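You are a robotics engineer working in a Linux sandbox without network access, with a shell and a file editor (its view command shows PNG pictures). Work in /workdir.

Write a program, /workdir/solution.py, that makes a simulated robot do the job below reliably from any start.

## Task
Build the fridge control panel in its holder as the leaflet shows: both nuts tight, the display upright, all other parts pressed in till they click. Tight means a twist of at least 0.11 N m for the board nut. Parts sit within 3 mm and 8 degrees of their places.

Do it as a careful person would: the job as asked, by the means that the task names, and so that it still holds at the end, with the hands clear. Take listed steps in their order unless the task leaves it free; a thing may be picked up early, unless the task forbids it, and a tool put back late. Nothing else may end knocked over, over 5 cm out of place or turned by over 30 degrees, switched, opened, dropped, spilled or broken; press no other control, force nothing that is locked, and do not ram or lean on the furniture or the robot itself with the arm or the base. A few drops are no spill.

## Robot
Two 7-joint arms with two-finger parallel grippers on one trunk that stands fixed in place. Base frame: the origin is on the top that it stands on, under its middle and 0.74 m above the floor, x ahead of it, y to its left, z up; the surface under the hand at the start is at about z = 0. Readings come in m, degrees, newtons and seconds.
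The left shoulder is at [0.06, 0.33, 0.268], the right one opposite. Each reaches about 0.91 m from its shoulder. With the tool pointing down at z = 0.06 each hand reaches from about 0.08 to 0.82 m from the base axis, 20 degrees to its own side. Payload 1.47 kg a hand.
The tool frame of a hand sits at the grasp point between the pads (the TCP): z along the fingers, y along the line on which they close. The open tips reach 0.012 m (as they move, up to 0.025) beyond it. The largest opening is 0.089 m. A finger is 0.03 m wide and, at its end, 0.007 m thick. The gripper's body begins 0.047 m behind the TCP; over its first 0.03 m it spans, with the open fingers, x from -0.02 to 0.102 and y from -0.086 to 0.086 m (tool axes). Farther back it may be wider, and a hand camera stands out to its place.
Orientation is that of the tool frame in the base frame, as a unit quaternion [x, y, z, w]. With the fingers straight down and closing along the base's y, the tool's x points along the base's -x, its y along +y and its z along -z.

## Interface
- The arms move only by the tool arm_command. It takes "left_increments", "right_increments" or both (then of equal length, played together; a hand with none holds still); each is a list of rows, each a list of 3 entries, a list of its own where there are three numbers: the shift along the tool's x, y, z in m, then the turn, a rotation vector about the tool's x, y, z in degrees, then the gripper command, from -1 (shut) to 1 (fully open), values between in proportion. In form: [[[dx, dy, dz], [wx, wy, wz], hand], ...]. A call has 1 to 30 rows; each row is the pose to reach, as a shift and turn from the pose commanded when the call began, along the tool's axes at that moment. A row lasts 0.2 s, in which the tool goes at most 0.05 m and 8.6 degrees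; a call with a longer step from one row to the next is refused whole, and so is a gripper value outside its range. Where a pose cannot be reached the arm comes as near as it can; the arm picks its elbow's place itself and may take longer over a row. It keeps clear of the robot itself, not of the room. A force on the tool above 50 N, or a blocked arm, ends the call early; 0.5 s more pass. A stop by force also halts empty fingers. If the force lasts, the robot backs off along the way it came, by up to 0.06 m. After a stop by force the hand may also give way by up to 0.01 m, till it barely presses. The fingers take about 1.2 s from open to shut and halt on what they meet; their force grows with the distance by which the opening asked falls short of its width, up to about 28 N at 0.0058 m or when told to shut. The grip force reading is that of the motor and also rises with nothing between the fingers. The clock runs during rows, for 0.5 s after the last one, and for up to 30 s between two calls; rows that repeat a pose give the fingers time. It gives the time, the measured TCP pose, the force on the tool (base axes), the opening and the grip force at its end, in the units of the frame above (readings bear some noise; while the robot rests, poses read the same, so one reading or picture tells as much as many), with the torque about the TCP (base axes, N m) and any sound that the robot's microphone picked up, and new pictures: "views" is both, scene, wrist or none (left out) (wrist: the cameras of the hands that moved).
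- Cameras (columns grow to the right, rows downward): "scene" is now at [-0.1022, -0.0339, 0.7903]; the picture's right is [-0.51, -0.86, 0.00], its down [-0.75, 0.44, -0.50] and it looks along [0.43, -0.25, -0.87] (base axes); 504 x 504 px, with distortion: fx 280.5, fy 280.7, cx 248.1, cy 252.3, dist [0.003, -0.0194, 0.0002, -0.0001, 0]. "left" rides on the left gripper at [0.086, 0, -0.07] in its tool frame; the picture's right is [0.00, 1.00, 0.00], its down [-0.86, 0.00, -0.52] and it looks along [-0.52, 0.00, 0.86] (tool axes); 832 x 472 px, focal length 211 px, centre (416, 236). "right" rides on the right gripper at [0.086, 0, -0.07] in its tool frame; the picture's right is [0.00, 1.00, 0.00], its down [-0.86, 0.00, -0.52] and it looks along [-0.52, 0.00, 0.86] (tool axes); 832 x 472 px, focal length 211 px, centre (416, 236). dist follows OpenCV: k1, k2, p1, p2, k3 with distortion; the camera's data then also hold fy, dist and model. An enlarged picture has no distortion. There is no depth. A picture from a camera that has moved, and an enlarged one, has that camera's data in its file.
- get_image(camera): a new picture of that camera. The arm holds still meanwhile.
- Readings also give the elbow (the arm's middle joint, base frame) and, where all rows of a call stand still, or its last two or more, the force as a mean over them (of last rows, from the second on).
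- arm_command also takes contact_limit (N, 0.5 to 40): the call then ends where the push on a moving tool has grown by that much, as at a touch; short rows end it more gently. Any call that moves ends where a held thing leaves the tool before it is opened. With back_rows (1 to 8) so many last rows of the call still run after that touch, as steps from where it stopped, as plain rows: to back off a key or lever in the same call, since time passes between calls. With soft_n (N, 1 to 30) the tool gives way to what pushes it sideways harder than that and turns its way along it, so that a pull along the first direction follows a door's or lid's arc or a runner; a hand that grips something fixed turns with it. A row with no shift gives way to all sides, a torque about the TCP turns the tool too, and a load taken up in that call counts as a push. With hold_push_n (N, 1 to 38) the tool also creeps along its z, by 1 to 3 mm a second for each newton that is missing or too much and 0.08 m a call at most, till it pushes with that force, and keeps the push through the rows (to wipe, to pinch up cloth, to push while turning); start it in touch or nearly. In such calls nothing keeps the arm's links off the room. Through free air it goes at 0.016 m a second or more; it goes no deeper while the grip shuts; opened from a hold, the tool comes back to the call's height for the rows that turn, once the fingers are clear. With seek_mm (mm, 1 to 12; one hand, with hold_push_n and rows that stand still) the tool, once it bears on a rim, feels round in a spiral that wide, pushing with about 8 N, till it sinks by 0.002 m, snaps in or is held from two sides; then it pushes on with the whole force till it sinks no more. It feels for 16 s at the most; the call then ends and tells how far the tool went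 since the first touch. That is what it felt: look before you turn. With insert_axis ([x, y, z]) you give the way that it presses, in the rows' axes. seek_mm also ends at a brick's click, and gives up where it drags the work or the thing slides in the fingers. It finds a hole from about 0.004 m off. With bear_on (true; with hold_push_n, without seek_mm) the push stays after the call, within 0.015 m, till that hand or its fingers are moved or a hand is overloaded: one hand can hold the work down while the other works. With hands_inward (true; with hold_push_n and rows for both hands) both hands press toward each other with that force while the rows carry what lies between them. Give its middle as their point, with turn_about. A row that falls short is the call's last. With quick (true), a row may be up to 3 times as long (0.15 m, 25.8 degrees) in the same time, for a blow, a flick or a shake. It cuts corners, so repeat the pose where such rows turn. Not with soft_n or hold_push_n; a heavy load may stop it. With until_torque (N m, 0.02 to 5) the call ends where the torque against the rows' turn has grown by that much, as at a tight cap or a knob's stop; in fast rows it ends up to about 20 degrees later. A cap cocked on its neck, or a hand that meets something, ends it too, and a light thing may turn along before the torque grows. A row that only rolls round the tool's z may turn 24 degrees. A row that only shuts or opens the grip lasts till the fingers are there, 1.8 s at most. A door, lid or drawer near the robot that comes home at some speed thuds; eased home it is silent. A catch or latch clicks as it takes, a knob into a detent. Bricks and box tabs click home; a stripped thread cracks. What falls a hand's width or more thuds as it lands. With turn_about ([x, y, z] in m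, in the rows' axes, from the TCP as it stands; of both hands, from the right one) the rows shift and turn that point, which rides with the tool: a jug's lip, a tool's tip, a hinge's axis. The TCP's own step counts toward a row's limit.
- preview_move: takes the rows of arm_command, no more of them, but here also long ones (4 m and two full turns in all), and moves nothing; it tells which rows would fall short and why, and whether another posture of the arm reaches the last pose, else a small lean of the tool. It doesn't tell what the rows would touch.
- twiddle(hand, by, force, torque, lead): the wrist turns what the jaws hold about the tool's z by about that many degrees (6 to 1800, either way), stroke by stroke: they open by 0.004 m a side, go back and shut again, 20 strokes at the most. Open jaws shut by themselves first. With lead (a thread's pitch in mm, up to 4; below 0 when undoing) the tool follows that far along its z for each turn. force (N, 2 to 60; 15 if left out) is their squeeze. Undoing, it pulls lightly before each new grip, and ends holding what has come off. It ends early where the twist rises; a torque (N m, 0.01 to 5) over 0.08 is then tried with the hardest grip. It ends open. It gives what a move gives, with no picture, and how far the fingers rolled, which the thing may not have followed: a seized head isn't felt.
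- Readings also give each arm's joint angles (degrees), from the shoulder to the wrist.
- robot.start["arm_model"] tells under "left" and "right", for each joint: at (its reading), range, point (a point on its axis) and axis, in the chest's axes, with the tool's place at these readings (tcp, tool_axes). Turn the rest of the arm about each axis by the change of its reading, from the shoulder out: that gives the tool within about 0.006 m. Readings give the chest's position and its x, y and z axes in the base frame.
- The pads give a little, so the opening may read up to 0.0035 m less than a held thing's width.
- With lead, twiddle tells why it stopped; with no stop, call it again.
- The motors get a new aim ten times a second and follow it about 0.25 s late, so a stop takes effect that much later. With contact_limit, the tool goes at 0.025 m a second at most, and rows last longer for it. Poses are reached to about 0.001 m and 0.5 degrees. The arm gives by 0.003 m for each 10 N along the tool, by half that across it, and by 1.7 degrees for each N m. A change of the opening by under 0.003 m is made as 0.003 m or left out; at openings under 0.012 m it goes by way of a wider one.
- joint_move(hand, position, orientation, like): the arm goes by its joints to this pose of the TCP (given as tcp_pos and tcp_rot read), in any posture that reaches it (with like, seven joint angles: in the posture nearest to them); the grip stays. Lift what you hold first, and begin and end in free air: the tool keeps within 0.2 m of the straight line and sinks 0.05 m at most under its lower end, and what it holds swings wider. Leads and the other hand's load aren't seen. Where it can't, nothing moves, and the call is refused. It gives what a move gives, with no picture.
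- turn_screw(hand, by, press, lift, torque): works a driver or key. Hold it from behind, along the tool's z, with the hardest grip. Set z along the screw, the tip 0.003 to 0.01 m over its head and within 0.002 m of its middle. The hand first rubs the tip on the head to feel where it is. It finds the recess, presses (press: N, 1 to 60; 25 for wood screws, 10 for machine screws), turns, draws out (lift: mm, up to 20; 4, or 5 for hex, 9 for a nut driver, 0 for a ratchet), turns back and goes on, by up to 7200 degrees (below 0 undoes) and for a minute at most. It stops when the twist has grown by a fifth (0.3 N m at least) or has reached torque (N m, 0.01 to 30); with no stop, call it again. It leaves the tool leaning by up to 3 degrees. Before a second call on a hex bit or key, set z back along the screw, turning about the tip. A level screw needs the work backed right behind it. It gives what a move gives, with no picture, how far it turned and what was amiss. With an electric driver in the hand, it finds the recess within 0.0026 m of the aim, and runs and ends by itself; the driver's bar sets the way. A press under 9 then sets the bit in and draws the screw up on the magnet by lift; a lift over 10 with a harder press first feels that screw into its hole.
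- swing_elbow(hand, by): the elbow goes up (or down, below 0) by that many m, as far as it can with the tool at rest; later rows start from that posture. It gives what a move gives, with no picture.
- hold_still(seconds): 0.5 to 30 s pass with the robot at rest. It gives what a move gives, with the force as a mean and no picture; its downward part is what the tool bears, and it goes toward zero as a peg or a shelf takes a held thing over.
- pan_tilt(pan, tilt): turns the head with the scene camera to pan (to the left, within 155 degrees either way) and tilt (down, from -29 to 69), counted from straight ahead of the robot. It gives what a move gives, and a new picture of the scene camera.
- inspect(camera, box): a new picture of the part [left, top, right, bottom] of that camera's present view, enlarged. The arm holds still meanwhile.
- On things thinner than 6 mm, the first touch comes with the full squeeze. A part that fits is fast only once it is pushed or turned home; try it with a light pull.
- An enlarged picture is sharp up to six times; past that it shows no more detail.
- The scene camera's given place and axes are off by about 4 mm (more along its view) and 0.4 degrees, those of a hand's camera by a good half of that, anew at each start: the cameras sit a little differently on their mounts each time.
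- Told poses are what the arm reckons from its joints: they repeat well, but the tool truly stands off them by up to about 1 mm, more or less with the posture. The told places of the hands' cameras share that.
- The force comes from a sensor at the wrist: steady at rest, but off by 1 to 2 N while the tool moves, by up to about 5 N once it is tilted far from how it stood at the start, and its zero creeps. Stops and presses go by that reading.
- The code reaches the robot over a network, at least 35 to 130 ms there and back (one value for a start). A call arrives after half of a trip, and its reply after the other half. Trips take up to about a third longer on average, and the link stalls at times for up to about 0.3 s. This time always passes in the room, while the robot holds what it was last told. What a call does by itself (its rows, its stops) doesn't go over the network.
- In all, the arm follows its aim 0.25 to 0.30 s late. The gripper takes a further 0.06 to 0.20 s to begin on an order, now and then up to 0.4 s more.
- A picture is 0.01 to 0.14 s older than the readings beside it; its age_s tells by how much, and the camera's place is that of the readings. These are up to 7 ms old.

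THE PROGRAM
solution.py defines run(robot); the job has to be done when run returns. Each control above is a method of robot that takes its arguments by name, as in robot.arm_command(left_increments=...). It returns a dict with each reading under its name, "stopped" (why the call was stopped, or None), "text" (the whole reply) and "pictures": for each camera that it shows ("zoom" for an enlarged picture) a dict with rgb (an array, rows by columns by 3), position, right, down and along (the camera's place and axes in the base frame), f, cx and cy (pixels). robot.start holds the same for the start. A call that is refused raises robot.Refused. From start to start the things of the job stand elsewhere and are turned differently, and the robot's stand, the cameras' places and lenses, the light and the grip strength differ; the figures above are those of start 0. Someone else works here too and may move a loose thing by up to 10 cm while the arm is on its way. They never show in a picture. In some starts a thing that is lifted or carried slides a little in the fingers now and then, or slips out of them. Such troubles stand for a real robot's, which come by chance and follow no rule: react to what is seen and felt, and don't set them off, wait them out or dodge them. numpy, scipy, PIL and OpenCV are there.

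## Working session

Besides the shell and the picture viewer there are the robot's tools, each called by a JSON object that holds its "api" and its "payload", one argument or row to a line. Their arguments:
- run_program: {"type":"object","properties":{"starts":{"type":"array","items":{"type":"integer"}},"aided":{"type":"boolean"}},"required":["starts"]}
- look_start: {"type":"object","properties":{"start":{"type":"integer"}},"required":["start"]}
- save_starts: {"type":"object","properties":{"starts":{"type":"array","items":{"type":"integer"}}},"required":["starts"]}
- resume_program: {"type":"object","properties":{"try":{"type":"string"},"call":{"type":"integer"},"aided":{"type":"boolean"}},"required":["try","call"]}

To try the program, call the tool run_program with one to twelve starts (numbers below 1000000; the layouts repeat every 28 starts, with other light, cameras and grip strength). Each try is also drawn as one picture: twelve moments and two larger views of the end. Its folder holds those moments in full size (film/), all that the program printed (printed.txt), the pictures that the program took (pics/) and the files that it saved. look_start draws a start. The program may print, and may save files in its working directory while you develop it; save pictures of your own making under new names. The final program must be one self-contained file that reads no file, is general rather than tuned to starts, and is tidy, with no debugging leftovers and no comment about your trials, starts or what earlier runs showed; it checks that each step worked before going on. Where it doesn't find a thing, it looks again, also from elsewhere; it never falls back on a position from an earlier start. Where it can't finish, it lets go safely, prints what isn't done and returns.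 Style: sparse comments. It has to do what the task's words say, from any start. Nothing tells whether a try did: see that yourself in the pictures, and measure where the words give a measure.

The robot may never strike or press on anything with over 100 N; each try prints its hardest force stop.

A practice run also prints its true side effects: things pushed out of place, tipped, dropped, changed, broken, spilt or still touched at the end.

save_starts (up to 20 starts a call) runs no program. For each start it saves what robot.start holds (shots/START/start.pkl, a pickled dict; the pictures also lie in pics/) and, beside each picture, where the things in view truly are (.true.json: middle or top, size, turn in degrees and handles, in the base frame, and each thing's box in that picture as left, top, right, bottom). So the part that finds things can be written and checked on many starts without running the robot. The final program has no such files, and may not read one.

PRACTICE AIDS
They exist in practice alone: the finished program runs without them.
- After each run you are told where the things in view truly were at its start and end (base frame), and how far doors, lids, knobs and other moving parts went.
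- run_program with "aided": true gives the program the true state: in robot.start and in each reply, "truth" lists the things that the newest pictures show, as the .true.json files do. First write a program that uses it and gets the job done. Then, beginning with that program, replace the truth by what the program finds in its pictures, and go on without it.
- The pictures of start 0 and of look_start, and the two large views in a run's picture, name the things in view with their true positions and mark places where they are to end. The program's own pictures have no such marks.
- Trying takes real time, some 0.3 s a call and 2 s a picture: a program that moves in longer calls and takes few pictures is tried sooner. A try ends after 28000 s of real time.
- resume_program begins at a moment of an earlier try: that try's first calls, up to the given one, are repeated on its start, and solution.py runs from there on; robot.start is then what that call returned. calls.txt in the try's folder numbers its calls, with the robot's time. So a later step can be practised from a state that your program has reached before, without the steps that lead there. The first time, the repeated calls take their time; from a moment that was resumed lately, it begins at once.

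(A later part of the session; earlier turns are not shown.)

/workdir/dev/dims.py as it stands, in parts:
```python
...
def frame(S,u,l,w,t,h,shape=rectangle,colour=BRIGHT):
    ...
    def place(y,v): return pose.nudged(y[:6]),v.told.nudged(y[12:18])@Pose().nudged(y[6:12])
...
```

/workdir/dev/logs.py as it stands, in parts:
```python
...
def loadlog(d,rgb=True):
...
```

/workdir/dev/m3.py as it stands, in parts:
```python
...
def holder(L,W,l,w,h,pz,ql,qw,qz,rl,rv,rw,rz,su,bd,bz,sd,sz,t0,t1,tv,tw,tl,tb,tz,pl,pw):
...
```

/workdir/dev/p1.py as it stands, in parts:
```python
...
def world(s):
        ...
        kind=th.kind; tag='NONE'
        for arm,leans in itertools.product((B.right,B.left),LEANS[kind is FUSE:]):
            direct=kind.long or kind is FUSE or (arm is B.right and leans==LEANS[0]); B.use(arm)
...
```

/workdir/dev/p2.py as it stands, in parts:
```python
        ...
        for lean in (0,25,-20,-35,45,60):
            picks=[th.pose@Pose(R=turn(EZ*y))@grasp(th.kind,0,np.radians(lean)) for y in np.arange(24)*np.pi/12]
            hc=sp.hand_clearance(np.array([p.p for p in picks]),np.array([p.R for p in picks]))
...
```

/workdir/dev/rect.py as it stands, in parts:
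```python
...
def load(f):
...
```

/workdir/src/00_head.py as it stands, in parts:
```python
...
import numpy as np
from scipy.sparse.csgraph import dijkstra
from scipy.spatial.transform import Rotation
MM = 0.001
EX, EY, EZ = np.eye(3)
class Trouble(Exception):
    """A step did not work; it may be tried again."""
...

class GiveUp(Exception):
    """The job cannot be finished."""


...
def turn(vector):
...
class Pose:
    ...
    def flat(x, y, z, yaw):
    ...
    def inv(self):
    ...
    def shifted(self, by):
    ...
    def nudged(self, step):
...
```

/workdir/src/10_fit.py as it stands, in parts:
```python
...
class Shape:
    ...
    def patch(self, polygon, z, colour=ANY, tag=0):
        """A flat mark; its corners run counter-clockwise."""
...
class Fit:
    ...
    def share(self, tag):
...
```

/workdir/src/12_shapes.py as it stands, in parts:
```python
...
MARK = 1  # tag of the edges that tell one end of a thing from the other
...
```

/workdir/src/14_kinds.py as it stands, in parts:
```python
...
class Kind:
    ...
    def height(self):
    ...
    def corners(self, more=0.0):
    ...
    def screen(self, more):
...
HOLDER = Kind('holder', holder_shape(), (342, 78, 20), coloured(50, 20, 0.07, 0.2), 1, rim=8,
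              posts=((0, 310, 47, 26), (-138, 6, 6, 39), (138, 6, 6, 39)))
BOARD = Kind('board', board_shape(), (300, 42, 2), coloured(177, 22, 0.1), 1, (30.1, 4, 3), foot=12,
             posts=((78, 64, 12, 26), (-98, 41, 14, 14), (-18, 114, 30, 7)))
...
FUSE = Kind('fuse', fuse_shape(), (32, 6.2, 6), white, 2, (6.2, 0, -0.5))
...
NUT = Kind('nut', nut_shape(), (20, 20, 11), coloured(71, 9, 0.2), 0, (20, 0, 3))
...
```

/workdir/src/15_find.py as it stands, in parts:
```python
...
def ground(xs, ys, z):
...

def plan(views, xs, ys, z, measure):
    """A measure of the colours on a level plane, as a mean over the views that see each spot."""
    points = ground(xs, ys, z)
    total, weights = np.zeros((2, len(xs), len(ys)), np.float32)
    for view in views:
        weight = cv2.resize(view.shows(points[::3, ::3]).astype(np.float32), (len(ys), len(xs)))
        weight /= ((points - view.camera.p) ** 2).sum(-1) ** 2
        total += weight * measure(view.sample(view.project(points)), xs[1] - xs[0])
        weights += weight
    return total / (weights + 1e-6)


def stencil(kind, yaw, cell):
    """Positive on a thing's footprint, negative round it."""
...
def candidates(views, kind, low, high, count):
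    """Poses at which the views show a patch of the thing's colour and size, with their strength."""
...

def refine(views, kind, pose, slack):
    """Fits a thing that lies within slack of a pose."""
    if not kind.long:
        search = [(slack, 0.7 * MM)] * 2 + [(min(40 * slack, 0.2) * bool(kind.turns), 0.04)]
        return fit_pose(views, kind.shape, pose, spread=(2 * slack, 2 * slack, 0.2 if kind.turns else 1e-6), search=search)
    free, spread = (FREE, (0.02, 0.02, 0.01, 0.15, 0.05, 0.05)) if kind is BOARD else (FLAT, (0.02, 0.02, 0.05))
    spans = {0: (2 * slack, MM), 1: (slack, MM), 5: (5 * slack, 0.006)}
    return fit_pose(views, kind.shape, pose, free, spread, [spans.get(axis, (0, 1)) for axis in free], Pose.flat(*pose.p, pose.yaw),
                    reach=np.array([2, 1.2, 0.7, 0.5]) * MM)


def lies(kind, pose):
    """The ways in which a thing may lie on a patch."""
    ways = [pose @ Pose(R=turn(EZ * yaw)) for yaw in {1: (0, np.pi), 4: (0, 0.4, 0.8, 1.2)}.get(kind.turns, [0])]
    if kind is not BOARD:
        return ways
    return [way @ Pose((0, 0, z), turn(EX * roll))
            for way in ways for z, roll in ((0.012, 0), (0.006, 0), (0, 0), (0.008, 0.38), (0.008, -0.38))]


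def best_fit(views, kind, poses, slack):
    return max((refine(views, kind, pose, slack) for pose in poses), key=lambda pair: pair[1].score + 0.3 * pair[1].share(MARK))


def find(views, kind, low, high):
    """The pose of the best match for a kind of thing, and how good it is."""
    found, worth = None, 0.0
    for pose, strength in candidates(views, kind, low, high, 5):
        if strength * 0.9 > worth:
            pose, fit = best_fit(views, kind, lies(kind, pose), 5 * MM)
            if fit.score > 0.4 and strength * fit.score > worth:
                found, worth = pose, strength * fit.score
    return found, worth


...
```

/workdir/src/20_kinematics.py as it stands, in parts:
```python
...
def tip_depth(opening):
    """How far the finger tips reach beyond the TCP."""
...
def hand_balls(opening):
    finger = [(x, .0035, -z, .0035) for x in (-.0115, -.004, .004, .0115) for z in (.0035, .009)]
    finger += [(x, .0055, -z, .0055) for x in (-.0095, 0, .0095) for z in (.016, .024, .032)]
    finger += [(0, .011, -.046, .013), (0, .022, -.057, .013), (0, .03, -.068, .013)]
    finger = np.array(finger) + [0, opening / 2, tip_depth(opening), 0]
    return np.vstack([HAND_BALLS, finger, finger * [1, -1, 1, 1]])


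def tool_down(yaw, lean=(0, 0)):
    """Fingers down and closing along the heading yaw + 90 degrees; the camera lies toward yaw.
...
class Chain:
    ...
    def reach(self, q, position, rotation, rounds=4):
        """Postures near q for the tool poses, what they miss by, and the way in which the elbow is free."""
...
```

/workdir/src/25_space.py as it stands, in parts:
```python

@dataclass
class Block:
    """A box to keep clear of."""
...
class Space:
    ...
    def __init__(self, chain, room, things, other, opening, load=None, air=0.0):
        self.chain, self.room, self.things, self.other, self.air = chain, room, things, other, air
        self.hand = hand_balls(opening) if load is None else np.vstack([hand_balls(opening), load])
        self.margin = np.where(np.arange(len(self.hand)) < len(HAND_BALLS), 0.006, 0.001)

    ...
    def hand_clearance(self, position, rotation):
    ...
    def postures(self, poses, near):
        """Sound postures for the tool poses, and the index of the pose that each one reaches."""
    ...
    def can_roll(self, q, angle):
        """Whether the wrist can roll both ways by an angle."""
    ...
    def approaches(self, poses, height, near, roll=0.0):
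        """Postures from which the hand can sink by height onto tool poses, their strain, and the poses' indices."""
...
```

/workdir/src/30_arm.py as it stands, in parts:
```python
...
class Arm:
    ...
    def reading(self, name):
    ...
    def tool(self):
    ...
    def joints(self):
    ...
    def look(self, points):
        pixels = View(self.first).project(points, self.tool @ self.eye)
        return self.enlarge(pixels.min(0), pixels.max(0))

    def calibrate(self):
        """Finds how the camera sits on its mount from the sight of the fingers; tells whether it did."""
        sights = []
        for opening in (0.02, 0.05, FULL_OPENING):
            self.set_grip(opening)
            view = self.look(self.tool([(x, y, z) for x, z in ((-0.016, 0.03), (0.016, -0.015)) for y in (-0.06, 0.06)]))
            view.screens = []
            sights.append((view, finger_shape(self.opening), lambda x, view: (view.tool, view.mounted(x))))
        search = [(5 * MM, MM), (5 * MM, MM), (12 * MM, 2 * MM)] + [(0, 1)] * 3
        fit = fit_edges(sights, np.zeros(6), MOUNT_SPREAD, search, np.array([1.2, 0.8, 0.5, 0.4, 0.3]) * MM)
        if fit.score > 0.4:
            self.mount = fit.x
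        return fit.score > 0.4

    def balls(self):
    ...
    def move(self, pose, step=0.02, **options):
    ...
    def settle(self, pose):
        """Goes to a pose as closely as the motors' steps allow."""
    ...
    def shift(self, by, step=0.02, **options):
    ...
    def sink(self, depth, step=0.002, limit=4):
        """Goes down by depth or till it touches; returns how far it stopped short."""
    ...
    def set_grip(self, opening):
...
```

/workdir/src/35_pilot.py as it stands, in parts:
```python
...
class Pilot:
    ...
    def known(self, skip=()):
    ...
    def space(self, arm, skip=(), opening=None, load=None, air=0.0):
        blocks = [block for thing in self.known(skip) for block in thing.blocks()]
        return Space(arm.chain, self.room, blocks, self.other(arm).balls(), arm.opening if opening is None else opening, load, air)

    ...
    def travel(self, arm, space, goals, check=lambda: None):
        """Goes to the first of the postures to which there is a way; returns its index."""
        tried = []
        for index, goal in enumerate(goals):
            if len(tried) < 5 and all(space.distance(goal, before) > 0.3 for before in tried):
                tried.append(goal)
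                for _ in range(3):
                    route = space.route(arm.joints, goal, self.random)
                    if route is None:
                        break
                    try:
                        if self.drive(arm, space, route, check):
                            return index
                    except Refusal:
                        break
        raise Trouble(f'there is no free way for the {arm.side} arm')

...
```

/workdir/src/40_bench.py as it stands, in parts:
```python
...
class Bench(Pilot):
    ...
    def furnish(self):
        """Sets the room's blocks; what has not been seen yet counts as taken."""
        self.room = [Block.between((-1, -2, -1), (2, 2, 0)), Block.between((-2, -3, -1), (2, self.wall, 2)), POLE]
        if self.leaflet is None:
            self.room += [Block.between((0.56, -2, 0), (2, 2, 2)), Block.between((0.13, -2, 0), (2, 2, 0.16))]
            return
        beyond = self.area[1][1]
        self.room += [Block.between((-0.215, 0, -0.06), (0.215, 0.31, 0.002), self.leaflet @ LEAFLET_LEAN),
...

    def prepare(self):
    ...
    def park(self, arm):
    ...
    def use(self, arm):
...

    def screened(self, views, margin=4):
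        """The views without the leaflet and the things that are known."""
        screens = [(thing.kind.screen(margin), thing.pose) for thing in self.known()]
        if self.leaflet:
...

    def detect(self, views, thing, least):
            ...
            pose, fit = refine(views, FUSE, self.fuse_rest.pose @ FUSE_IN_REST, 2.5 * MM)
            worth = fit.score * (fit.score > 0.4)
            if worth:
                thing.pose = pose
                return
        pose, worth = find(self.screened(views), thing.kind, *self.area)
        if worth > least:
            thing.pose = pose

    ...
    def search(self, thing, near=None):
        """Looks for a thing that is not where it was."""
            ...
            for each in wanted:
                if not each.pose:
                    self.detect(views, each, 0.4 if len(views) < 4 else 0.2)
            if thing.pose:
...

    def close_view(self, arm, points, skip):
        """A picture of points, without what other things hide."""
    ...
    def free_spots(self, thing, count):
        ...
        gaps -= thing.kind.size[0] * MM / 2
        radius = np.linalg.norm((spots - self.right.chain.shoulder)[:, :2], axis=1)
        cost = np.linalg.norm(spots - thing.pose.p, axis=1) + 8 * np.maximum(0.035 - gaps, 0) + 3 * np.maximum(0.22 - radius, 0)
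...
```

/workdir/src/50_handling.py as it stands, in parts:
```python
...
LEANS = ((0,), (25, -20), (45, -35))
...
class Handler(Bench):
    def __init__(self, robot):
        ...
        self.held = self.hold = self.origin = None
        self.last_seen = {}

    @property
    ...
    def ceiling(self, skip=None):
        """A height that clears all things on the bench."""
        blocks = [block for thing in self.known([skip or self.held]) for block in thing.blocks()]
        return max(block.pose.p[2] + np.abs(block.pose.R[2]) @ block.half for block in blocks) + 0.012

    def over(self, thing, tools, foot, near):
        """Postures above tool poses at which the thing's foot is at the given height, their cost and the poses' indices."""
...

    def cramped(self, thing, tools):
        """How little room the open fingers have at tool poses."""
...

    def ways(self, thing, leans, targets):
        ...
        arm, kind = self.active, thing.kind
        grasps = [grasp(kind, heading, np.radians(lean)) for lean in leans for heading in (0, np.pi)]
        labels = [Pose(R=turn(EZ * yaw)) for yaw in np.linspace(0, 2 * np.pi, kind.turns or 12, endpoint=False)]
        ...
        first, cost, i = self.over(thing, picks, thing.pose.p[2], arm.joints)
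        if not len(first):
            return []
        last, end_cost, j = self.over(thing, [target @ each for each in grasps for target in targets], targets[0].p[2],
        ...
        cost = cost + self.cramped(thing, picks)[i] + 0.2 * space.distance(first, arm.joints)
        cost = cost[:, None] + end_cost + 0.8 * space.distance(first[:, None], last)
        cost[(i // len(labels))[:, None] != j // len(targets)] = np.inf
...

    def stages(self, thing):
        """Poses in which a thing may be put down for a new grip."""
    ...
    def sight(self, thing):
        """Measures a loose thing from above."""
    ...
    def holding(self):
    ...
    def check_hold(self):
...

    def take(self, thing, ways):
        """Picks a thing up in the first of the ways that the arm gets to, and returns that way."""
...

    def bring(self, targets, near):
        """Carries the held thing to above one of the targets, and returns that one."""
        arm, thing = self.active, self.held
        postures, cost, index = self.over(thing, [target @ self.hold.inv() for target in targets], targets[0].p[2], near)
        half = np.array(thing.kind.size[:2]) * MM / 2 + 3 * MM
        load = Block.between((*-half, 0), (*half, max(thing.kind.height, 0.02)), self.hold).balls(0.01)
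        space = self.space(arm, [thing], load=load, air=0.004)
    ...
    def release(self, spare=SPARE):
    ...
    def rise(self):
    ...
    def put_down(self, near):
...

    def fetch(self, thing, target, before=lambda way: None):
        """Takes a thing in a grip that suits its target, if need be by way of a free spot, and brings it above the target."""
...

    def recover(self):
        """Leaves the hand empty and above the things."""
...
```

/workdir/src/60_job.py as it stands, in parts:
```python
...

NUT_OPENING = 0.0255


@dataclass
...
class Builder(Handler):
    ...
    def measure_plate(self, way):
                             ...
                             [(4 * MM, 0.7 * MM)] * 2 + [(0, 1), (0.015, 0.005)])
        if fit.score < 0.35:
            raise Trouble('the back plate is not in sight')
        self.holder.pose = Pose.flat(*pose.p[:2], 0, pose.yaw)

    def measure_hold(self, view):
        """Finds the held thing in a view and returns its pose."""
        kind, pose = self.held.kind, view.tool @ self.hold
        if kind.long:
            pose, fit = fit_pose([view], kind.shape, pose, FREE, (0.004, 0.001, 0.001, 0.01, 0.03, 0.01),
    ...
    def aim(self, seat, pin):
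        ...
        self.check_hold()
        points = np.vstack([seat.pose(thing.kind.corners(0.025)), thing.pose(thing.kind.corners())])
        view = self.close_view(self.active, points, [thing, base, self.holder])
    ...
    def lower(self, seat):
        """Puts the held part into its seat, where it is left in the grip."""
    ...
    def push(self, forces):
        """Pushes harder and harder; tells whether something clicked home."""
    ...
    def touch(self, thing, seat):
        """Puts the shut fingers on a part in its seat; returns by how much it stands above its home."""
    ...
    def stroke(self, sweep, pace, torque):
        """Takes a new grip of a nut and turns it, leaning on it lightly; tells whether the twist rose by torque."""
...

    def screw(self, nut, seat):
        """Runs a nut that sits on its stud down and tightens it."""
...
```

View /tmp/s.png

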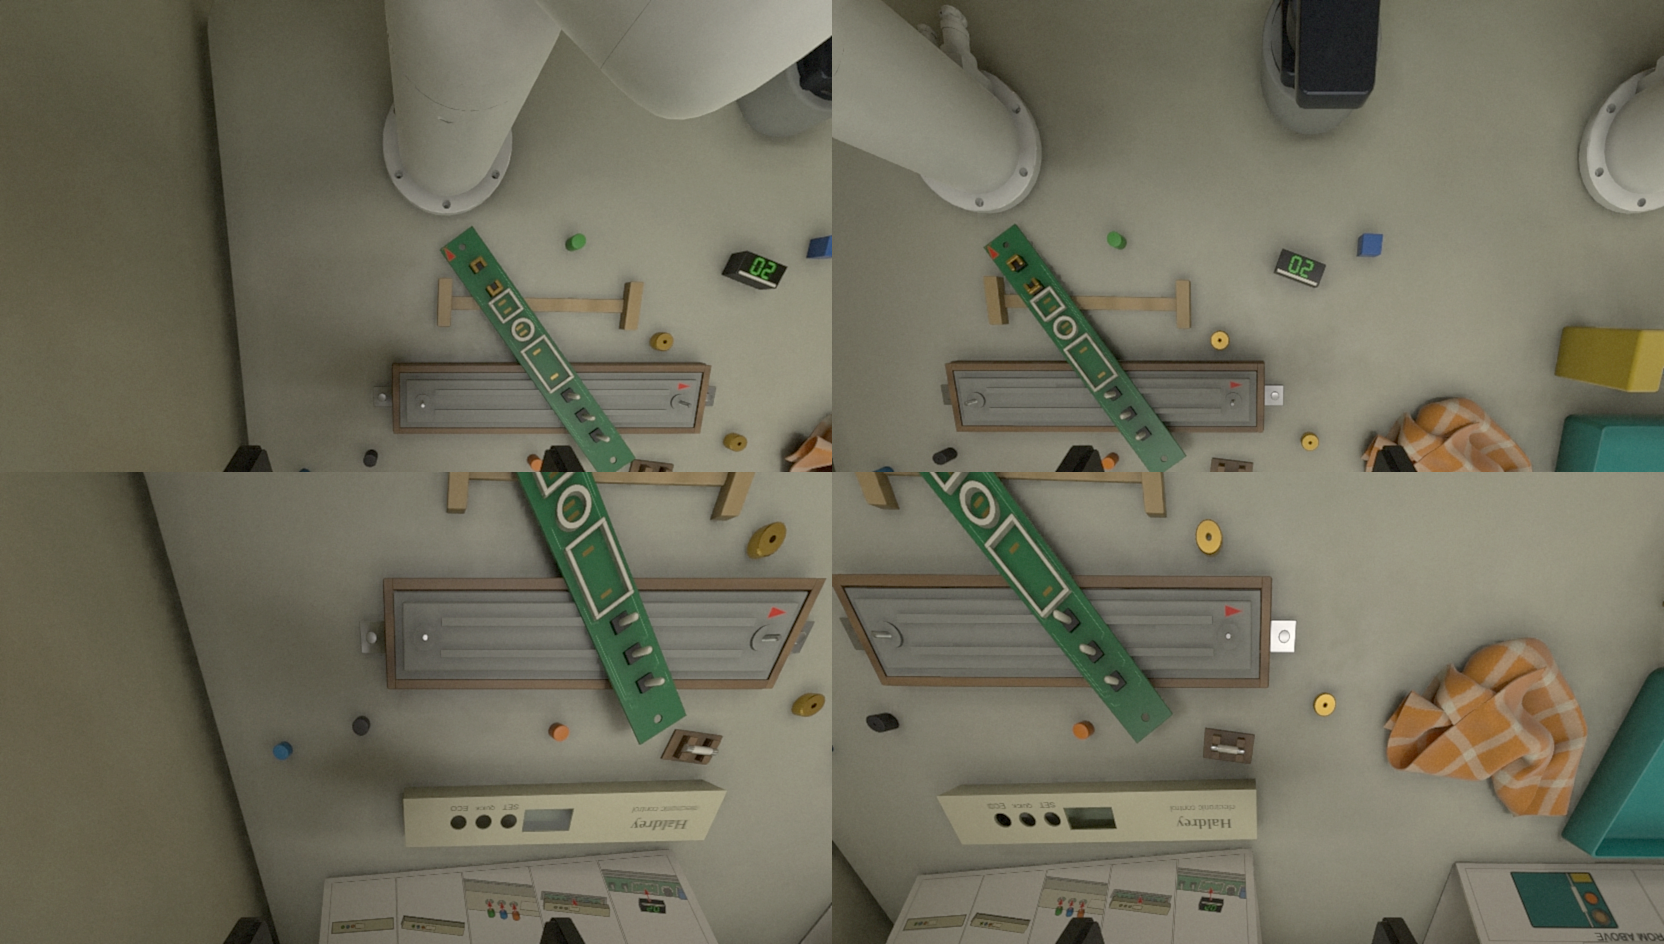

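```bash
cd /workdir; python - <<'E'
import re
def sub(f,a,b,n=1):
    s=open(f).read(); assert s.count(a)>=1,(f,a); open(f,'w').write(s.replace(a,b) if n==0 else s.replace(a,b,n))
f='src/15_find.py'
sub(f,'''def plan(views, xs, ys, z, measure):
    """A measure of the colours on a level plane, as a mean over the views that see each spot."""
    points = ground(xs, ys, z)''','''def plan(views, xs, ys, z, measure, frame=Pose()):
    """A measure of the colours on a level plane of a frame, as a mean over the views that see each spot."""
    points = frame(ground(xs, ys, z))''')
sub(f,'''def refine(views, kind, pose, slack):''','''def propped(views, kind, pose):
    """Lifts and pitches a long thing till its colour matches in all views."""
    weights = stencil(kind, 0, 3 * MM)
    xs, used = (np.arange(len(weights)) - len(weights) // 2) * 3 * MM, weights.any(0)

    def posed(x):
        return pose @ Pose(x[:3] * 0.012, turn(EZ * x[3] * 0.07) @ turn(EY * x[4] * 0.07))

    def mismatch(x):
        return -(plan(views, xs, xs[used], kind.height, kind.likeness, posed(x)) * weights[:, used]).sum()

    simplex = np.vstack([np.zeros(5), np.eye(5)]) + [0, 0, 1, 0, 0]
    return posed(minimize(mismatch, simplex[0], method='Nelder-Mead', options={'initial_simplex': simplex, 'xatol': 0.03}).x)


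def refine(views, kind, pose, slack):''')
sub('src/00_head.py','from scipy.sparse','from scipy.optimize import minimize\nfrom scipy.sparse')
E
cat > /tmp/r3.py <<'E'
import sys,time; sys.path.insert(0,'dev')
from rp import *
vs=pickle.load(open('/tmp/vs2.pkl','rb'))
for sel in ([0,1],[0,1,2,3],[2,3],[0,2]):
  V=[vs[i] for i in sel]
  for pose,st in list(candidates(V,BOARD,(.03,-.55),(.64,.19),2)):
    t=time.time(); p=propped(V,BOARD,pose); print(sel,'cand',pose.p,round(np.degrees(pose.yaw)),round(st,2),'->',p.p,np.degrees([p.yaw,p.tilt]),round(time.time()-t,1))
    ways=[p@Pose(R=turn(EZ*y))@Pose(R=turn(EX*r)) for y in (0,np.pi) for r in (0,.12,-.12,.3,-.3)]
    for w in ways:
        q,f=refine(V,BOARD,w,5*MM); print('    %.2f/%.2f'%(f.score,f.share(MARK)),end='')
    q,f=best_fit(V,BOARD,ways,5*MM); print('\n  ',q((0,0,.013)),np.degrees([q.yaw,q.tilt]),f.score,round(time.time()-t,1))
E
python /tmp/r3.py
```

```text
[0, 1] cand [ 0.27  -0.232  0.   ] 34 0.49 -> [ 0.2663 -0.2296  0.0216] [35.7194  7.6724] 0.3
    0.89/0.94    0.89/0.94    0.89/0.94    0.89/0.94    0.89/0.95    0.48/0.19    0.48/0.19    0.48/0.19    0.48/0.19    0.36/0.18
   [ 0.2641 -0.23    0.034 ] [36.4236  9.4211] 0.893260116117649 3.5
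[0, 1] cand [ 0.177 -0.292  0.   ] 34 0.31 -> [ 0.2638 -0.231   0.0202] [35.5776  8.4809] 0.4
    0.89/0.94    0.89/0.94    0.89/0.95    0.89/0.94    0.89/0.95    0.54/0.19    0.54/0.19    0.48/0.19    0.54/0.20    0.34/0.19
   [ 0.2641 -0.23    0.034 ] [36.4241  9.3404] 0.8933061161050685 3.6
[0, 1, 2, 3] cand [ 0.273 -0.229  0.   ] 34 0.54 -> [ 0.267  -0.2292  0.0182] [36.5707  7.4557] 0.5
    0.81/0.89    0.81/0.89    0.82/0.89    0.60/0.76    0.82/0.89    0.43/0.17    0.43/0.17    0.42/0.19    0.39/0.21    0.29/0.19
   [ 0.2645 -0.2307  0.0328] [36.201   8.9148] 0.8232343881281858 6.5
[0, 1, 2, 3] cand [ 0.18  -0.292  0.   ] 34 0.32 -> [ 0.2668 -0.2298  0.021 ] [35.7434  6.7823] 0.8
    0.81/0.89    0.81/0.89    0.82/0.89    0.80/0.89    0.82/0.89    0.42/0.19    0.47/0.17    0.42/0.19    0.38/0.21    0.32/0.17
   [ 0.2645 -0.2307  0.0328] [36.2005  8.8835] 0.8226058325313873 6.8
[2, 3] cand [ 0.336 -0.184  0.   ] 34 0.41 -> [ 0.3194 -0.1947  0.0276] [36.0394  7.9725] 0.4
    0.35/0.31    0.36/0.47    0.38/0.23    0.26/0.38    0.37/0.39    0.37/0.21    0.38/0.21    0.30/0.18    0.29/0.18    0.22/0.16
   [ 0.3131 -0.1968  0.0396] [36.3878  7.525 ] 0.36014700006111694 3.6
[2, 3] cand [ 0.243 -0.247  0.   ] 34 0.29 -> [ 0.271  -0.2274  0.0142] [36.1069 10.2368] 0.3
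    0.93/0.94    0.62/0.51    0.92/0.92    0.43/0.44    0.85/0.90    0.33/0.22    0.35/0.24    0.27/0.23    0.30/0.22    0.27/0.21
   [ 0.2644 -0.2309  0.0327] [36.3392  9.4075] 0.9311535688724817 3.2
[0, 2] cand [ 0.27  -0.223  0.   ] 38 0.64 -> [ 0.2716 -0.2259  0.0207] [37.4536  2.0874] 0.3
    0.80/0.85    0.80/0.85    0.80/0.85    0.83/0.87    0.80/0.85    0.48/0.20    0.50/0.24    0.48/0.21    0.48/0.19    0.49/0.23
   [ 0.2638 -0.2295  0.0297] [36.265   8.9444] 0.8304995978375613 3.3
[0, 2] cand [ 0.36  -0.154  0.   ] 38 0.44 -> [ 0.3445 -0.1662  0.0122] [49.026  29.7146] 0.5
    0.22/0.22    0.24/0.20    0.23/0.23    0.24/0.22    0.23/0.31    0.22/0.14    0.22/0.17    0.22/0.18    0.22/0.13    0.23/0.19
   [ 0.3455 -0.16    0.0223] [51.4466 35.1131] 0.23147686028278672 3.8
```

```bash
cd /workdir; python - <<'E'
import sys; sys.path.insert(0,'dev')
from common import *
L=loadlog('runs/019_start6',False)
print(L[103][2]['text'][:900]); print(L[103][2].keys())
for d in ('019_start1','019_start11'):
    L=loadlog('runs/'+d,False); print(d)
    for i,(n,kw,r) in enumerate(L[:260]):
        if 'until_torque' in kw and (r['stopped'] or len(kw['right_increments'])>=22):
            print(i,len(kw['right_increments']),kw['until_torque'],'z%.1f'%(r['right_tcp_pos'][2]*1e3),'F',np.array(r['right_contact_force']),'M',np.array(r['right_moment']),'q7',r['right_joint angles'][6],(r['stopped'] or '')[:17])
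E
```

```text
time: 209.3
left_tcp_pos: [0.3301, 0.3287, 0.42]
left_tcp_rot: [0.001, 1.0, 0.0, 0.001]
left_contact_force: [0.0, 0.0, -0.3]
left_moment: [0.02, -0.01, -0.01]
left_opening: 0.0887
left_gripper_force: 0.1
left_joint angles: [47.0, -43.3, -25.0, 116.2, -17.4, 103.6, -156.1]
left_elbow: [-0.037, 0.4671, 0.5139]
right_tcp_pos: [0.317, -0.3025, 0.06]
right_tcp_rot: [-0.403, 0.915, 0.001, 0.002]
right_contact_force: [0.4, 6.8, 1.5]
right_moment: [-0.07, -0.2, -0.08]
right_opening: 0.02
right_gripper_force: 27.1
right_joint angles: [-19.5, -24.8, 32.0, 170.2, 23.9, 33.4, 122.2]
right_elbow: [-0.0089, -0.2761, 0.553]
right joints allow a turn about the tool's z of: [70.0, -360.0]
chest position: [-0.0, -0.0002, 0.268]
chest axes: [[1.0, 0.0, 0.0], [0.0, 1.0, 0.0], [0.0, 0.0, 1.0]]
head pan, tilt: [-23.6, 62.3]
stopped in row 22 (right hand): the torque grew by the amount asked; the commanded pos
dict_keys(['stopped', 'text', 'time', 'left_tcp_pos', 'left_tcp_rot', 'left_contact_force', 'left_moment', 'left_opening', 'left_gripper_force', 'left_joint angles', 'left_elbow', 'right_tcp_pos', 'right_tcp_rot', 'right_contact_force', 'right_moment', 'right_opening', 'right_gripper_force', 'right_joint angles', 'right_elbow', "right joints allow a turn about the tool's z of", 'chest position', 'chest axes', 'head pan, tilt', 'stopped in row 22 (right hand)', 'truth', 'pictures'])
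019_start1
127 22 0.1 z58.2 F [-1.2 -0.4  3.1] M [0.01 0.06 0.03] q7 137.9 
128 22 0.1 z58.2 F [-1.5 -0.9  3.1] M [0.04 0.06 0.02] q7 139.1 
129 22 0.1 z58.7 F [ 0.1 -0.3  0. ] M [-0.01  0.01 -0.11] q7 132.4 stopped in row 22
132 24 0.17 z58.6 F [ 0.4 -0.4  0.9] M [-0.06 -0.02 -0.06] q7 137.7 
133 24 0.17 z59.0 F [ 0.2 -0.7 -0.1] M [ 0.    0.02 -0.16] q7 108.6 stopped in row 9 
227 12 0.1 z59.3 F [ 0.5 -0.4  0. ] M [ 0.07  0.   -0.17] q7 135.4 stopped in row 9 
230 24 0.17 z59.2 F [ 0.7 -0.9  0.5] M [0.08 0.06 0.15] q7 159.1 
231 24 0.17 z60.1 F [0.4 0.  0.4] M [0.1  0.02 0.  ] q7 145.4 stopped in row 17
019_start11
104 22 0.1 z58.7 F [-0.5  0.4  0.1] M [-0.02 -0.02 -0.03] q7 137.9 
105 22 0.1 z59.1 F [-1.7  0.3  3.4] M [-0.02 -0.02  0.02] q7 137.8 
106 22 0.1 z58.7 F [-0.5  0.   0.4] M [-0.04  0.   -0.08] q7 135.9 stopped in row 22
109 24 0.17 z59.6 F [-0.3  0.5  0.1] M [-0.05 -0.02  0.05] q7 136.8 
110 24 0.17 z60.1 F [0.  0.  0.2] M [ 0.03  0.05 -0.04] q7 121.1 stopped in row 15
219 12 0.1 z58.9 F [-0.5  0.1  0.2] M [ 0.01 -0.05 -0.09] q7 156.7 stopped in row 12
222 24 0.17 z60.2 F [-0.5 -0.1  3. ] M [ 0.01 -0.02  0.22] q7 158.3 
223 24 0.17 z60.4 F [-1.3 -0.6  3.9] M [-0.03 -0.02  0.01] q7 159.1 
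224 24 0.17 z60.8 F [-0.2  0.2  0.5] M [-0.02  0.03 -0.16] q7 128.8 stopped in row 9 
```

```bash
cd /workdir; cat > dev/ed.py <<'E'
def sub(f,a,b,n=1):
    f='/workdir/'+f; s=open(f).read(); assert s.count(a)>=1,(f,a); open(f,'w').write(s.replace(a,b) if n==0 else s.replace(a,b,n))
def between(f,a,b,new):
    f='/workdir/'+f; s=open(f).read(); i=s.index(a); j=s.index(b,i+1) if b else len(s); open(f,'w').write(s[:i]+new+s[j:])
E
python - <<'E'
import sys; sys.path.insert(0,'dev')
from ed import *
f='src/20_kinematics.py'
sub(f,"for x in (-.0115, -.004, .004, .0115)","for x in (-.0115, -.0033, .005, .0132)")
sub(f,"for x in (-.0095, 0, .0095)","for x in (-.0095, .001, .0112)")
sub('src/25_space.py',"0.006, 0.001)","0.006, 0.0025)")
sub('src/30_arm.py',"self.tool @ self.eye)\n        return","self.tool @ self.eye @ Pose().nudged(self.mount))\n        return")
f='src/35_pilot.py'
sub(f,'''        blocks = [block for thing in self.known(skip) for block in thing.blocks()]
''','''        """The arm's free space; with air, it is for travel and keeps above what may lie about unseen."""
        blocks = [block for thing in self.known(skip) for block in thing.blocks()]
        blocks += [Block.between((0.13, -2, 0), (2, 2, 0.022))] * bool(air)
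''')
sub(f,'''        """Goes to the first of the postures to which there is a way; returns its index."""''','''        """Goes to the first of the postures to which there is a way; returns its index."""''')
sub(f,"raise Trouble(f'there is no free way","raise NoWay(f'there is no free way")
sub('src/00_head.py','class GiveUp','''class NoWay(Trouble):
    """An arm cannot get to a place."""


class GiveUp''')
f='src/15_find.py'
between(f,'def lies(','def best_fit','''def lies(kind, pose):
    """The ways in which a thing may lie on a patch."""
    yaws = {1: (0, np.pi), 4: (0, 0.4, 0.8, 1.2)}.get(kind.turns, [0])
    rolls = (0, 0.35, -0.35) if kind.long and kind is not HOLDER else [0]
    return [pose @ Pose(R=turn(EZ * yaw) @ turn(EX * roll)) for yaw in yaws for roll in rolls]


''')
sub(f,'''        if strength * 0.9 > worth:
''','''        if strength * 0.9 > worth:
            if kind is BOARD:
                pose = propped(views, kind, pose)
''')
sub(f,"(0, 0.35, -0.35) if kind.long and kind is not HOLDER else","(0, 0.35, -0.35) if kind is BOARD else")
f='src/40_bench.py'
sub(f,"(2, 2, 0)), Block.between((-2","(2, 2, -0.002)), Block.between((-2")
sub(f,'''    def screened(self, views, margin=4):
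        """The views without the leaflet and the things that are known."""
        screens = [(thing.kind.screen(margin), thing.pose) for thing in self.known()]''','''    def screened(self, views, margin=4, skip=()):
        """The views without the leaflet and the things that are known."""
        screens = [(thing.kind.screen(margin), thing.pose) for thing in self.known(skip)]''')
sub(f,'''            worth = fit.score * (fit.score > 0.4)
            if worth:
                thing.pose = pose
                return
        pose, worth = find(self.screened(views), thing.kind, *self.area)''','''            if fit.score > 0.4:
                thing.pose = pose
                return
        pose, worth = find(self.screened(views, skip=self.things if thing.kind.long else ()), thing.kind, *self.area)''')
sub(f,'''                if not each.pose:
                    self.detect(views, each, 0.4''','''                if not each.pose and len(views) > each.kind.long:
                    self.detect(views, each, 0.4''')
between(f,"        radius = np.linalg.norm((spots",None,'''        radius, stretch = (np.linalg.norm((spots - arm.chain.shoulder)[:, :2], axis=1) for arm in (self.right, self.active))
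        cost = np.linalg.norm(spots - thing.pose.p, axis=1) + 8 * np.maximum(0.035 - gaps, 0)
        cost += 5 * np.maximum(0.27 - radius, 0) + 5 * np.maximum(stretch - 0.6, 0)
        chosen = []
        for index in np.argsort(cost):
            if len(chosen) < count and gaps[index] > 0.012 and all(np.linalg.norm(spots[index] - spot) > 0.035 for spot in chosen):
                chosen.append(spots[index])
        return chosen
''')
f='src/50_handling.py'
between(f,'LEANS =','@dataclass','''LEANS = ((0,), (25, -20), (45, -35), (60, -50))
SPARE = 0.013  # by how much the fingers open wider than a thing


def grasp(thing, heading, lean):
    """The tool's pose in the frame of a thing; if it leans, one corner of each pad holds the thing."""
    width, along, tip = np.array(thing.kind.grip) * MM
    R, side = tool_down(heading) @ turn(EY * lean), -np.sign(lean)
    if lean:
        tip = max(min(tip, 3 * MM), tip - 8 * MM)
    corner = (along + side * 3 * MM * np.cos(heading), 0, max(tip, MM - thing.pose.p[2]))
    return Pose(corner - R @ ((0.9 + 15.8 * side) * abs(side) * MM, 0, tip_depth(width)), R)


def alike(a, b):
    """Whether two tool poses put the fingers in the same places."""
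    return np.linalg.norm(a.p - b.p) < 0.012 and abs(a.R[:, 1] @ b.R[:, 1]) > 0.95 and a.R[:, 2] @ b.R[:, 2] > 0.98


''')
sub(f,"        self.last_seen = {}\n","        self.hold_score = 0.0\n        self.last_seen, self.failed = {}, []\n")
sub(f,'''    def over(self, thing, tools, foot, near):''','''    def grip_space(self, thing):
        skip = [thing, self.fuse_rest] if thing is self.fuse else [thing]
        return self.space(self.active, skip + (self.panel if thing.pose.p[2] > 0.015 else []), thing.kind.width + SPARE)

    def over(self, thing, tools, foot, near):''')
between(f,"    def grip_space","    def cramped",'''    def grip_space(self, thing, foot):
        """The free space of the hand round a thing whose foot is at the given height."""
        skip = [thing, self.fuse_rest] if thing is self.fuse else [thing]
        return self.space(self.active, skip + self.panel * (foot > 0.015), thing.kind.width + SPARE)

    def over(self, thing, tools, foot, near):
        """Postures above tool poses at which the thing's foot is at the given height, their cost and the poses' indices."""
        roll = 0.5 if thing.kind is NUT and foot > 0.02 else 0.0
        return self.grip_space(thing, foot).approaches(tools, max(self.ceiling(thing) - foot, 0.025), near, roll)

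''')
sub(f,"grasps = [grasp(kind, heading","grasps = [grasp(thing, heading")
sub(f,"        if not len(first):\n","        if not len(first) or not targets:\n")
sub(f,'''        cost = cost[:, None] + end_cost''','''        cost[np.array([any(alike(pick, tool) for tool in self.failed) for pick in picks])[i]] = np.inf
        cost = cost[:, None] + end_cost''')
between(f,"    def take(","    def bring",'''    def take(self, thing, way):
        """Picks up the thing that the hand is above."""
        arm, kind = self.active, thing.kind
        self.sight(thing)
        goal = thing.pose @ way.label @ way.grasp
        if self.grip_space(thing, thing.pose.p[2]).hand_clearance(goal.p[None], goal.R[None]) < -MM:
            raise Trouble(f'the {kind.name} needs another grip')
        self.failed.append(goal)
        arm.settle(goal.shifted(EZ * 0.018))
        if arm.sink(0.018, 0.003, 5) > 1.5 * MM:
            raise Trouble(f'the fingers do not get round the {kind.name}')
        arm.set_grip(0)
        self.held, self.hold, self.hold_score, self.origin = thing, way.grasp.inv(), 0.0, thing.pose @ way.label
        self.check_hold()
        self.failed.pop()
        arm.shift(EZ * max(self.ceiling() - thing.pose.p[2], 0.025), 0.01)
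        self.check_hold()

''')
between(f,"    def fetch(","    def recover",'''    def approach(self, thing, target, before):
        """Takes a hand to above a thing; returns the way to take it, and whether that suits the target."""
        kind = thing.kind
        leans = LEANS[kind is FUSE:]
        for arm, lean in [*itertools.product((self.right, self.left), leans[:-1]), (self.left, leans[-1]), (self.right, leans[-1])]:
            direct = kind.long or kind is FUSE or (arm is self.right and lean == LEANS[0])
            self.use(arm)
            ways = self.ways(thing, lean, [target] if direct else self.stages(thing))
            if not ways:
                continue
            try:
                before(ways[0])
                arm.set_grip(kind.width + SPARE)
                return ways[self.travel(arm, self.space(arm, air=0.005), [way.first for way in ways])], direct
            except NoWay:
                continue
        self.failed.clear()
        raise Trouble(f'the {kind.name} is out of reach')

    def fetch(self, thing, target, before):
        """Takes a thing in a grip that suits its target, if need be by way of a free spot, and brings it above the target."""
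        for _ in range(2):
            way, direct = self.approach(thing, target, before)
            self.take(thing, way)
            if direct:
                return self.bring([target], way.last)
            self.put_down(way.last)
        raise Trouble(f'the {thing.kind.name} is hard to get at')

''')
sub(f,'''        arm, thing = self.active, self.held
        postures, cost, index''','''        arm, thing = self.active, self.held
        if not targets:
            raise Trouble(f'there is no room for the {thing.kind.name}')
        postures, cost, index''')
f='src/60_job.py'
between(f,"        if fit.score < 0.35:\n            raise Trouble(f'the {kind.name} has slid","    def aim",'''        if fit.score < 0.35:
            raise Trouble(f'the {kind.name} has slid in the fingers')
        hold = view.tool.inv() @ pose
        if fit.score > self.hold_score - 0.1 or np.linalg.norm(hold.p - self.hold.p) > 1.5 * MM:
            self.hold, self.hold_score = hold, fit.score
        return view.tool @ self.hold

''')
sub(f,"thing.pose(thing.kind.corners())])","thing.pose(thing.kind.corners(0.005))])")
between(f,"    def screw(",None,'''    def tighten(self):
        """Turns a nut slowly; tells whether it bore the twist."""
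        arm = self.active
        for _ in range(4):
            idle = arm.reading('moment')[2]
            tight = self.stroke(36, 2, TWIST) or arm.reading('moment')[2] - idle > TWIST
            arm.set_grip(NUT_OPENING)
            if tight:
                return True
        return False

    def screw(self, nut, seat):
        """Runs a nut that sits on its stud down and tightens it."""
        arm = self.active
        space = self.space(arm, self.nuts + [self.holder], NUT_OPENING)
        low = arm.tool.shifted(EZ * (seat.pose.p[2] + 4.5 * MM + tip_depth(NUT.width) - arm.tool.p[2]))
        posture = arm.chain.reach(arm.joints[None], low.p[None], low.R[None])[0]
        sweep = 96 if space.can_roll(posture, np.radians(50)).all() else 36
        rolled = Pose(R=turn(EZ * np.radians(sweep / 2)))
        arm.move(arm.tool @ rolled)
        self.release(NUT_OPENING - NUT.width)
        for _ in range(3):
            arm.settle(low @ rolled)
            for turned in range(0, 3000, sweep):
                if self.stroke(sweep, 24 if turned < 1750 else 7, 0.1):
                    break
            if self.tighten() & (self.touch(nut, seat) < 1.8 * MM):
                return
            self.rise()
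            arm.set_grip(NUT_OPENING)
            arm.settle(low.shifted(EZ * 0.02) @ rolled)
        raise GiveUp('a nut does not get tight')

    def press(self, thing, seat):
        """Presses a part home with the finger tips."""
        above = self.touch(thing, seat)
        if above > (seat.proud + seat.rim + 2) / 2 * MM:
            thing.pose = seat.pose.shifted(EZ * min(above, seat.rim * MM))
            raise Trouble(f'the {thing.kind.name} sits askew')
        if not self.push((12, 20, 28, 37)):
            thing.pose = seat.pose.shifted(EZ * seat.proud * MM)
            raise Trouble(f'the {thing.kind.name} does not click')

    def confirm(self, thing, seat):
        """Checks in a picture that a part is in its seat."""
        self.rise()
        kind = thing.kind
        view = self.close_view(self.active, seat.pose(kind.corners(0.02)), [thing, seat.base, self.holder])
        pose, fit = refine([view], kind, seat.pose, 3 * MM)
        if fit.score < 0.35 or np.linalg.norm(pose.p - seat.pose.p) > 4.5 * MM or pose.tilt > 0.03:
            thing.pose = pose
            raise Trouble(f'the {kind.name} does not sit in its place')
        thing.pose = Pose.flat(*pose.p[:2], seat.pose.p[2], pose.yaw)

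    def fit(self, thing):
        seat, kind = self.seats[thing], thing.kind
        self.fetch(thing, seat.pose, self.measure_plate if kind.long else lambda way: None)
        self.lower(seat)
        if kind is NUT:
            self.screw(thing, seat)
        elif kind is BOARD:
            self.release()
        else:
            clicked = kind is not FUSE and self.push((9, 16))
            self.release(0.008)
            if not clicked:
                self.press(thing, seat)
        thing.pose = seat.pose
        self.confirm(thing, seat)
        thing.fitted = True

    def build(self):
        self.prepare()
        for thing in self.seats:
            for _ in range(8):
                try:
                    self.recover()
                    if not thing.pose:
                        self.search(thing, self.last_seen.get(thing))
                    self.fit(thing)
                    break
                except Trouble as trouble:
                    print(f'Trying again: {trouble}.')
            else:
                raise GiveUp(f'the {thing.kind.name} could not be fitted')

    def withdraw(self):
        """Lets go safely and takes the hand clear."""
        arm = self.active
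        try:
            self.recover()
            self.park(arm)
        except Trouble:
            if self.holding():
                arm.sink(max(self.held.pose.p[2], 0) + 0.005, 0.003, 2)
                self.release()
                arm.shift(EZ * 0.05)


def run(robot):
    builder = Builder(robot)
    try:
        builder.build()
        print('The panel is built.')
    except (GiveUp, Trouble) as reason:
        left = ', '.join(thing.kind.name for thing in builder.seats if not thing.fitted)
        print(f'Stopped, because {reason}. Not fitted: {left}.')
    builder.withdraw()
''')
sub(f,"NUT_OPENING = 0.0255\n","NUT_OPENING = 0.0255\nTWIST = 0.16  # N m\n")
f='src/50_handling.py'
sub(f,"        return max(block.pose.p[2] + np.abs(block.pose.R[2]) @ block.half for block in blocks) + 0.012","        return max((block.pose.p[2] + np.abs(block.pose.R[2]) @ block.half for block in blocks), default=0) + 0.012")
sub('dev/p1.py',"itertools.product((B.right,B.left),LEANS[kind is FUSE:])","[*itertools.product((B.right,B.left),LEANS[kind is FUSE:-1]),(B.left,LEANS[-1]),(B.right,LEANS[-1])]")
sub('dev/p2.py',"grasp(th.kind,","grasp(th,")
E
(python dev/p1.py 0 2 4 6 8 10 12 14 16 18 20 22 24 26 > /tmp/pa.txt 2>&1 &  python dev/p1.py 1 3 5 7 9 11 13 15 17 19 21 23 25 27 > /tmp/pb.txt 2>&1; wait); cat /tmp/pa.txt /tmp/pb.txt | sed -E 's/ [a-z]+:[0-9]+\+[0-9]+//g' | grep -v " no "
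```

```text
Traceback (most recent call last):
  File "/workdir/dev/p1.py", line 31, in <module>
    ways=B.ways(th,leans,[seat.pose] if direct else B.stages(th))
  File "/workdir/src/50_handling.py", line 73, in ways
    first, cost, i = self.over(thing, picks, thing.pose.p[2], arm.joints)
                     ~~~~~~~~~^^^^^^^^^^^^^^^^^^^^^^^^^^^^^^^^^^^^^^^^^^^
  File "/workdir/src/50_handling.py", line 57, in over
    return self.grip_space(thing, foot).approaches(tools, max(self.ceiling(thing) - foot, 0.025), near, roll)
           ~~~~~~~~~~~~~~~^^^^^^^^^^^^^
  File "/workdir/src/50_handling.py", line 52, in grip_space
    return self.space(self.active, skip + self.panel * (foot > 0.015), thing.kind.width + SPARE)
                                          ~~~~~~~~~~~^~~~~~~~~~~~~~~~
TypeError: can't multiply sequence by non-int of type 'numpy.bool'
Traceback (most recent call last):
  File "/workdir/dev/p1.py", line 31, in <module>
    ways=B.ways(th,leans,[seat.pose] if direct else B.stages(th))
  File "/workdir/src/50_handling.py", line 73, in ways
    first, cost, i = self.over(thing, picks, thing.pose.p[2], arm.joints)
                     ~~~~~~~~~^^^^^^^^^^^^^^^^^^^^^^^^^^^^^^^^^^^^^^^^^^^
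  File "/workdir/src/50_handling.py", line 57, in over
    return self.grip_space(thing, foot).approaches(tools, max(self.ceiling(thing) - foot, 0.025), near, roll)
           ~~~~~~~~~~~~~~~^^^^^^^^^^^^^
  File "/workdir/src/50_handling.py", line 52, in grip_space
    return self.space(self.active, skip + self.panel * (foot > 0.015), thing.kind.width + SPARE)
                                          ~~~~~~~~~~~^~~~~~~~~~~~~~~~
TypeError: can't multiply sequence by non-int of type 'numpy.bool'
```

```bash
cd /workdir; sed -i 's/skip + self.panel \* (foot > 0.015), /skip + (self.panel if foot > 0.015 else []), /' src/50_handling.py
cat > dev/pall.sh <<'E'
cd /workdir; (python dev/p1.py 0 2 4 6 8 10 12 14 16 18 20 22 24 26 > /tmp/pa.txt 2>&1 &  python dev/p1.py 1 3 5 7 9 11 13 15 17 19 21 23 25 27 > /tmp/pb.txt 2>&1; wait); cat /tmp/pa.txt /tmp/pb.txt | sed -E 's/ [a-z]+:[0-9]+\+[0-9]+//g' | grep -v " no " | grep " "
E
bash dev/pall.sh
```

```text
0 12 boarL25fF:5+1 dispL25fF:5+1 blueL60fF:9+3
2 8 boarfF:8+3 blueL25:2+1 greefF:5+2
4 11 boarfF:13+3 buzzL25fF:3+1 blueL25:2+1
6 6 boarL25:4+1
8 9 boarfF:6+2 oranL25fF:4+2 blueL25:4+2 greefF:4+1
10 7 boarfF:11+3 nutfF:1+2 nutfF:2+1 fusefF:2+1 dispfF:4+3
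12 11 boarfF:12+4 nutL25fF:3+1 blueL25:1+1
14 13 nutL25fF:4+1 fusefF:2+1 oranL25fF:3+1 blueNONE
16 8 nutL25fF:3+1
18 8 boarfF:12+3 relaL25:1+1
20 7 oranfF:6+2
22 10 buzzL25:2+1 greefF:7+1
24 10 boarL25:3+2 relafF:3+3 oranL25fF:3+1 greeL25fF:1+1
26 7 boarL25f:5+4
1 5 buzzNONE oranfF:8+2
3 12 nutL25fF:3+1 nutL45fF:2+1 dispL25fF:3+1 blueL45:2+1
5 12 dispL25fF:3+1 oranL25:2+1 greefF:7+1
7 8 boarL25fF:13+6 nutfF:6+2
9 9 nutfF:6+2 fusefF:1+1 dispL25fF:8+1
11 13 nutL25:2+1 relaL25fF:3+1 blueL25fF:4+1
13 9 boarfF:7+4 nutfF:6+3 nutfF:2+2 fusefF:2+1 greeL25fF:3+1
15 8 boarfF:7+2 nutfF:2+3 nutL25fF:2+1 fusefF:3+1
17 15 relaL25:1+1 dispL45fF:5+2 oranL25fF:4+1 greeL25fF:5+1
19 12 buzzL25fF:4+1 relaL25fF:5+1 blueNONE
21 7 boarfF:9+3 nutfF:1+2 dispfF:5+2
23 10 blueL25fF:4+1 greeL25fF:7+1
25 6
27 10 oranL25fF:3+1 blueL25fF:1+1 greeL25fF:1+1
```

```bash
cd /workdir; python - <<'E'
import sys; sys.path.insert(0,'dev')
from ed import *
f='src/50_handling.py'
sub(f,"along + side * 3 * MM * np.cos(heading)","along + side * 4.5 * MM * np.cos(2 * lean) * np.cos(heading)")
E
cat > dev/p2.py <<'E'
from p1 import *
for a in sys.argv[1:]:
    s,k=a.split(':'); s=int(s)
    B=world(s); th=[t for t in B.things if t.pose and t.kind.name.startswith(k)][-1]
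    for t in B.seats:
        if t is th: break
        t.pose=B.seats[t].pose; t.fitted=True
    print(s,k,th.pose.p,'holder',B.holder.pose.p,'leaf',B.leaflet.p,'near',[(t.kind.name,t.pose.p) for t in B.known([th]) if np.linalg.norm(t.pose.p-th.pose.p)<.07])
    for arm in (B.right,B.left):
        B.use(arm); sp=B.grip_space(th,0); out=[]
        for lean in (0,5,-5,25,-20,-35,45,-50,60):
            picks=[th.pose@Pose(R=turn(EZ*y))@grasp(th,0,np.radians(lean)) for y in np.arange(24)*np.pi/12]
            hc=sp.hand_clearance(np.array([p.p for p in picks]),np.array([p.R for p in picks]))
            q,i=sp.postures(picks,arm.joints); q2,c,i2=sp.approaches(picks,.06,arm.joints)
            out.append(f'{lean}: {(hc>0).sum()}/{len(set(i))}/{len(set(i2))} '+(f'c{c.min():.1f}' if len(c) else ''))
        print('  ',arm.side,' | '.join(out), len(B.stages(th)))
E
python dev/p2.py 1:buzz 14:blue 0:blue 19:blue
```

```text
1 buzz [ 0.369 -0.16   0.   ] holder [ 0.315 -0.165  0.   ] leaf [ 0.5381 -0.218   0.    ] near [('holder', array([ 0.315, -0.165,  0.   ])), ('board', array([ 0.315, -0.165,  0.026]))]
   right 0: 0/0/0  | 5: 3/3/3 c0.0 | -5: 3/3/3 c0.0 | 25: 1/1/1 c0.1 | -20: 1/1/1 c0.0 | -35: 0/0/0  | 45: 0/0/0  | -50: 0/0/0  | 60: 0/0/0  18
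   left 0: 0/0/0  | 5: 3/3/3 c0.0 | -5: 3/3/3 c0.0 | 25: 1/1/1 c0.0 | -20: 1/1/1 c0.0 | -35: 0/0/0  | 45: 0/0/0  | -50: 0/0/0  | 60: 0/0/0  18
14 no nut
14 blue [ 0.093 -0.26   0.   ] holder [ 0.315 -0.165  0.   ] leaf [ 0.541  -0.0983  0.    ] near []
   right 0: 24/0/0  | 5: 24/0/0  | -5: 24/0/0  | 25: 24/0/0  | -20: 24/0/0  | -35: 24/0/0  | 45: 24/0/0  | -50: 0/0/0  | 60: 24/0/0  18
   left 0: 24/0/0  | 5: 24/0/0  | -5: 24/0/0  | 25: 24/0/0  | -20: 24/0/0  | -35: 24/0/0  | 45: 24/0/0  | -50: 0/0/0  | 60: 24/0/0  18
0 no nut
0 blue [ 0.118 -0.267  0.   ] holder [ 0.315 -0.265  0.   ] leaf [ 0.5422 -0.2794  0.    ] near []
   right 0: 24/0/0  | 5: 24/0/0  | -5: 24/0/0  | 25: 24/0/0  | -20: 24/0/0  | -35: 24/0/0  | 45: 24/0/0  | -50: 0/0/0  | 60: 24/1/1 c2.2 18
   left 0: 24/0/0  | 5: 24/0/0  | -5: 24/0/0  | 25: 24/0/0  | -20: 24/0/0  | -35: 24/0/0  | 45: 24/0/0  | -50: 0/0/0  | 60: 24/1/0  18
19 blue [ 0.577 -0.522  0.   ] holder [ 0.315 -0.365  0.   ] leaf [ 0.545 -0.365  0.   ] near []
   right 0: 0/0/0  | 5: 0/0/0  | -5: 0/0/0  | 25: 0/0/0  | -20: 0/0/0  | -35: 0/0/0  | 45: 0/0/0  | -50: 0/0/0  | 60: 0/0/0  18
   left 0: 0/0/0  | 5: 0/0/0  | -5: 0/0/0  | 25: 0/0/0  | -20: 0/0/0  | -35: 0/0/0  | 45: 0/0/0  | -50: 0/0/0  | 60: 0/0/0  18
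```

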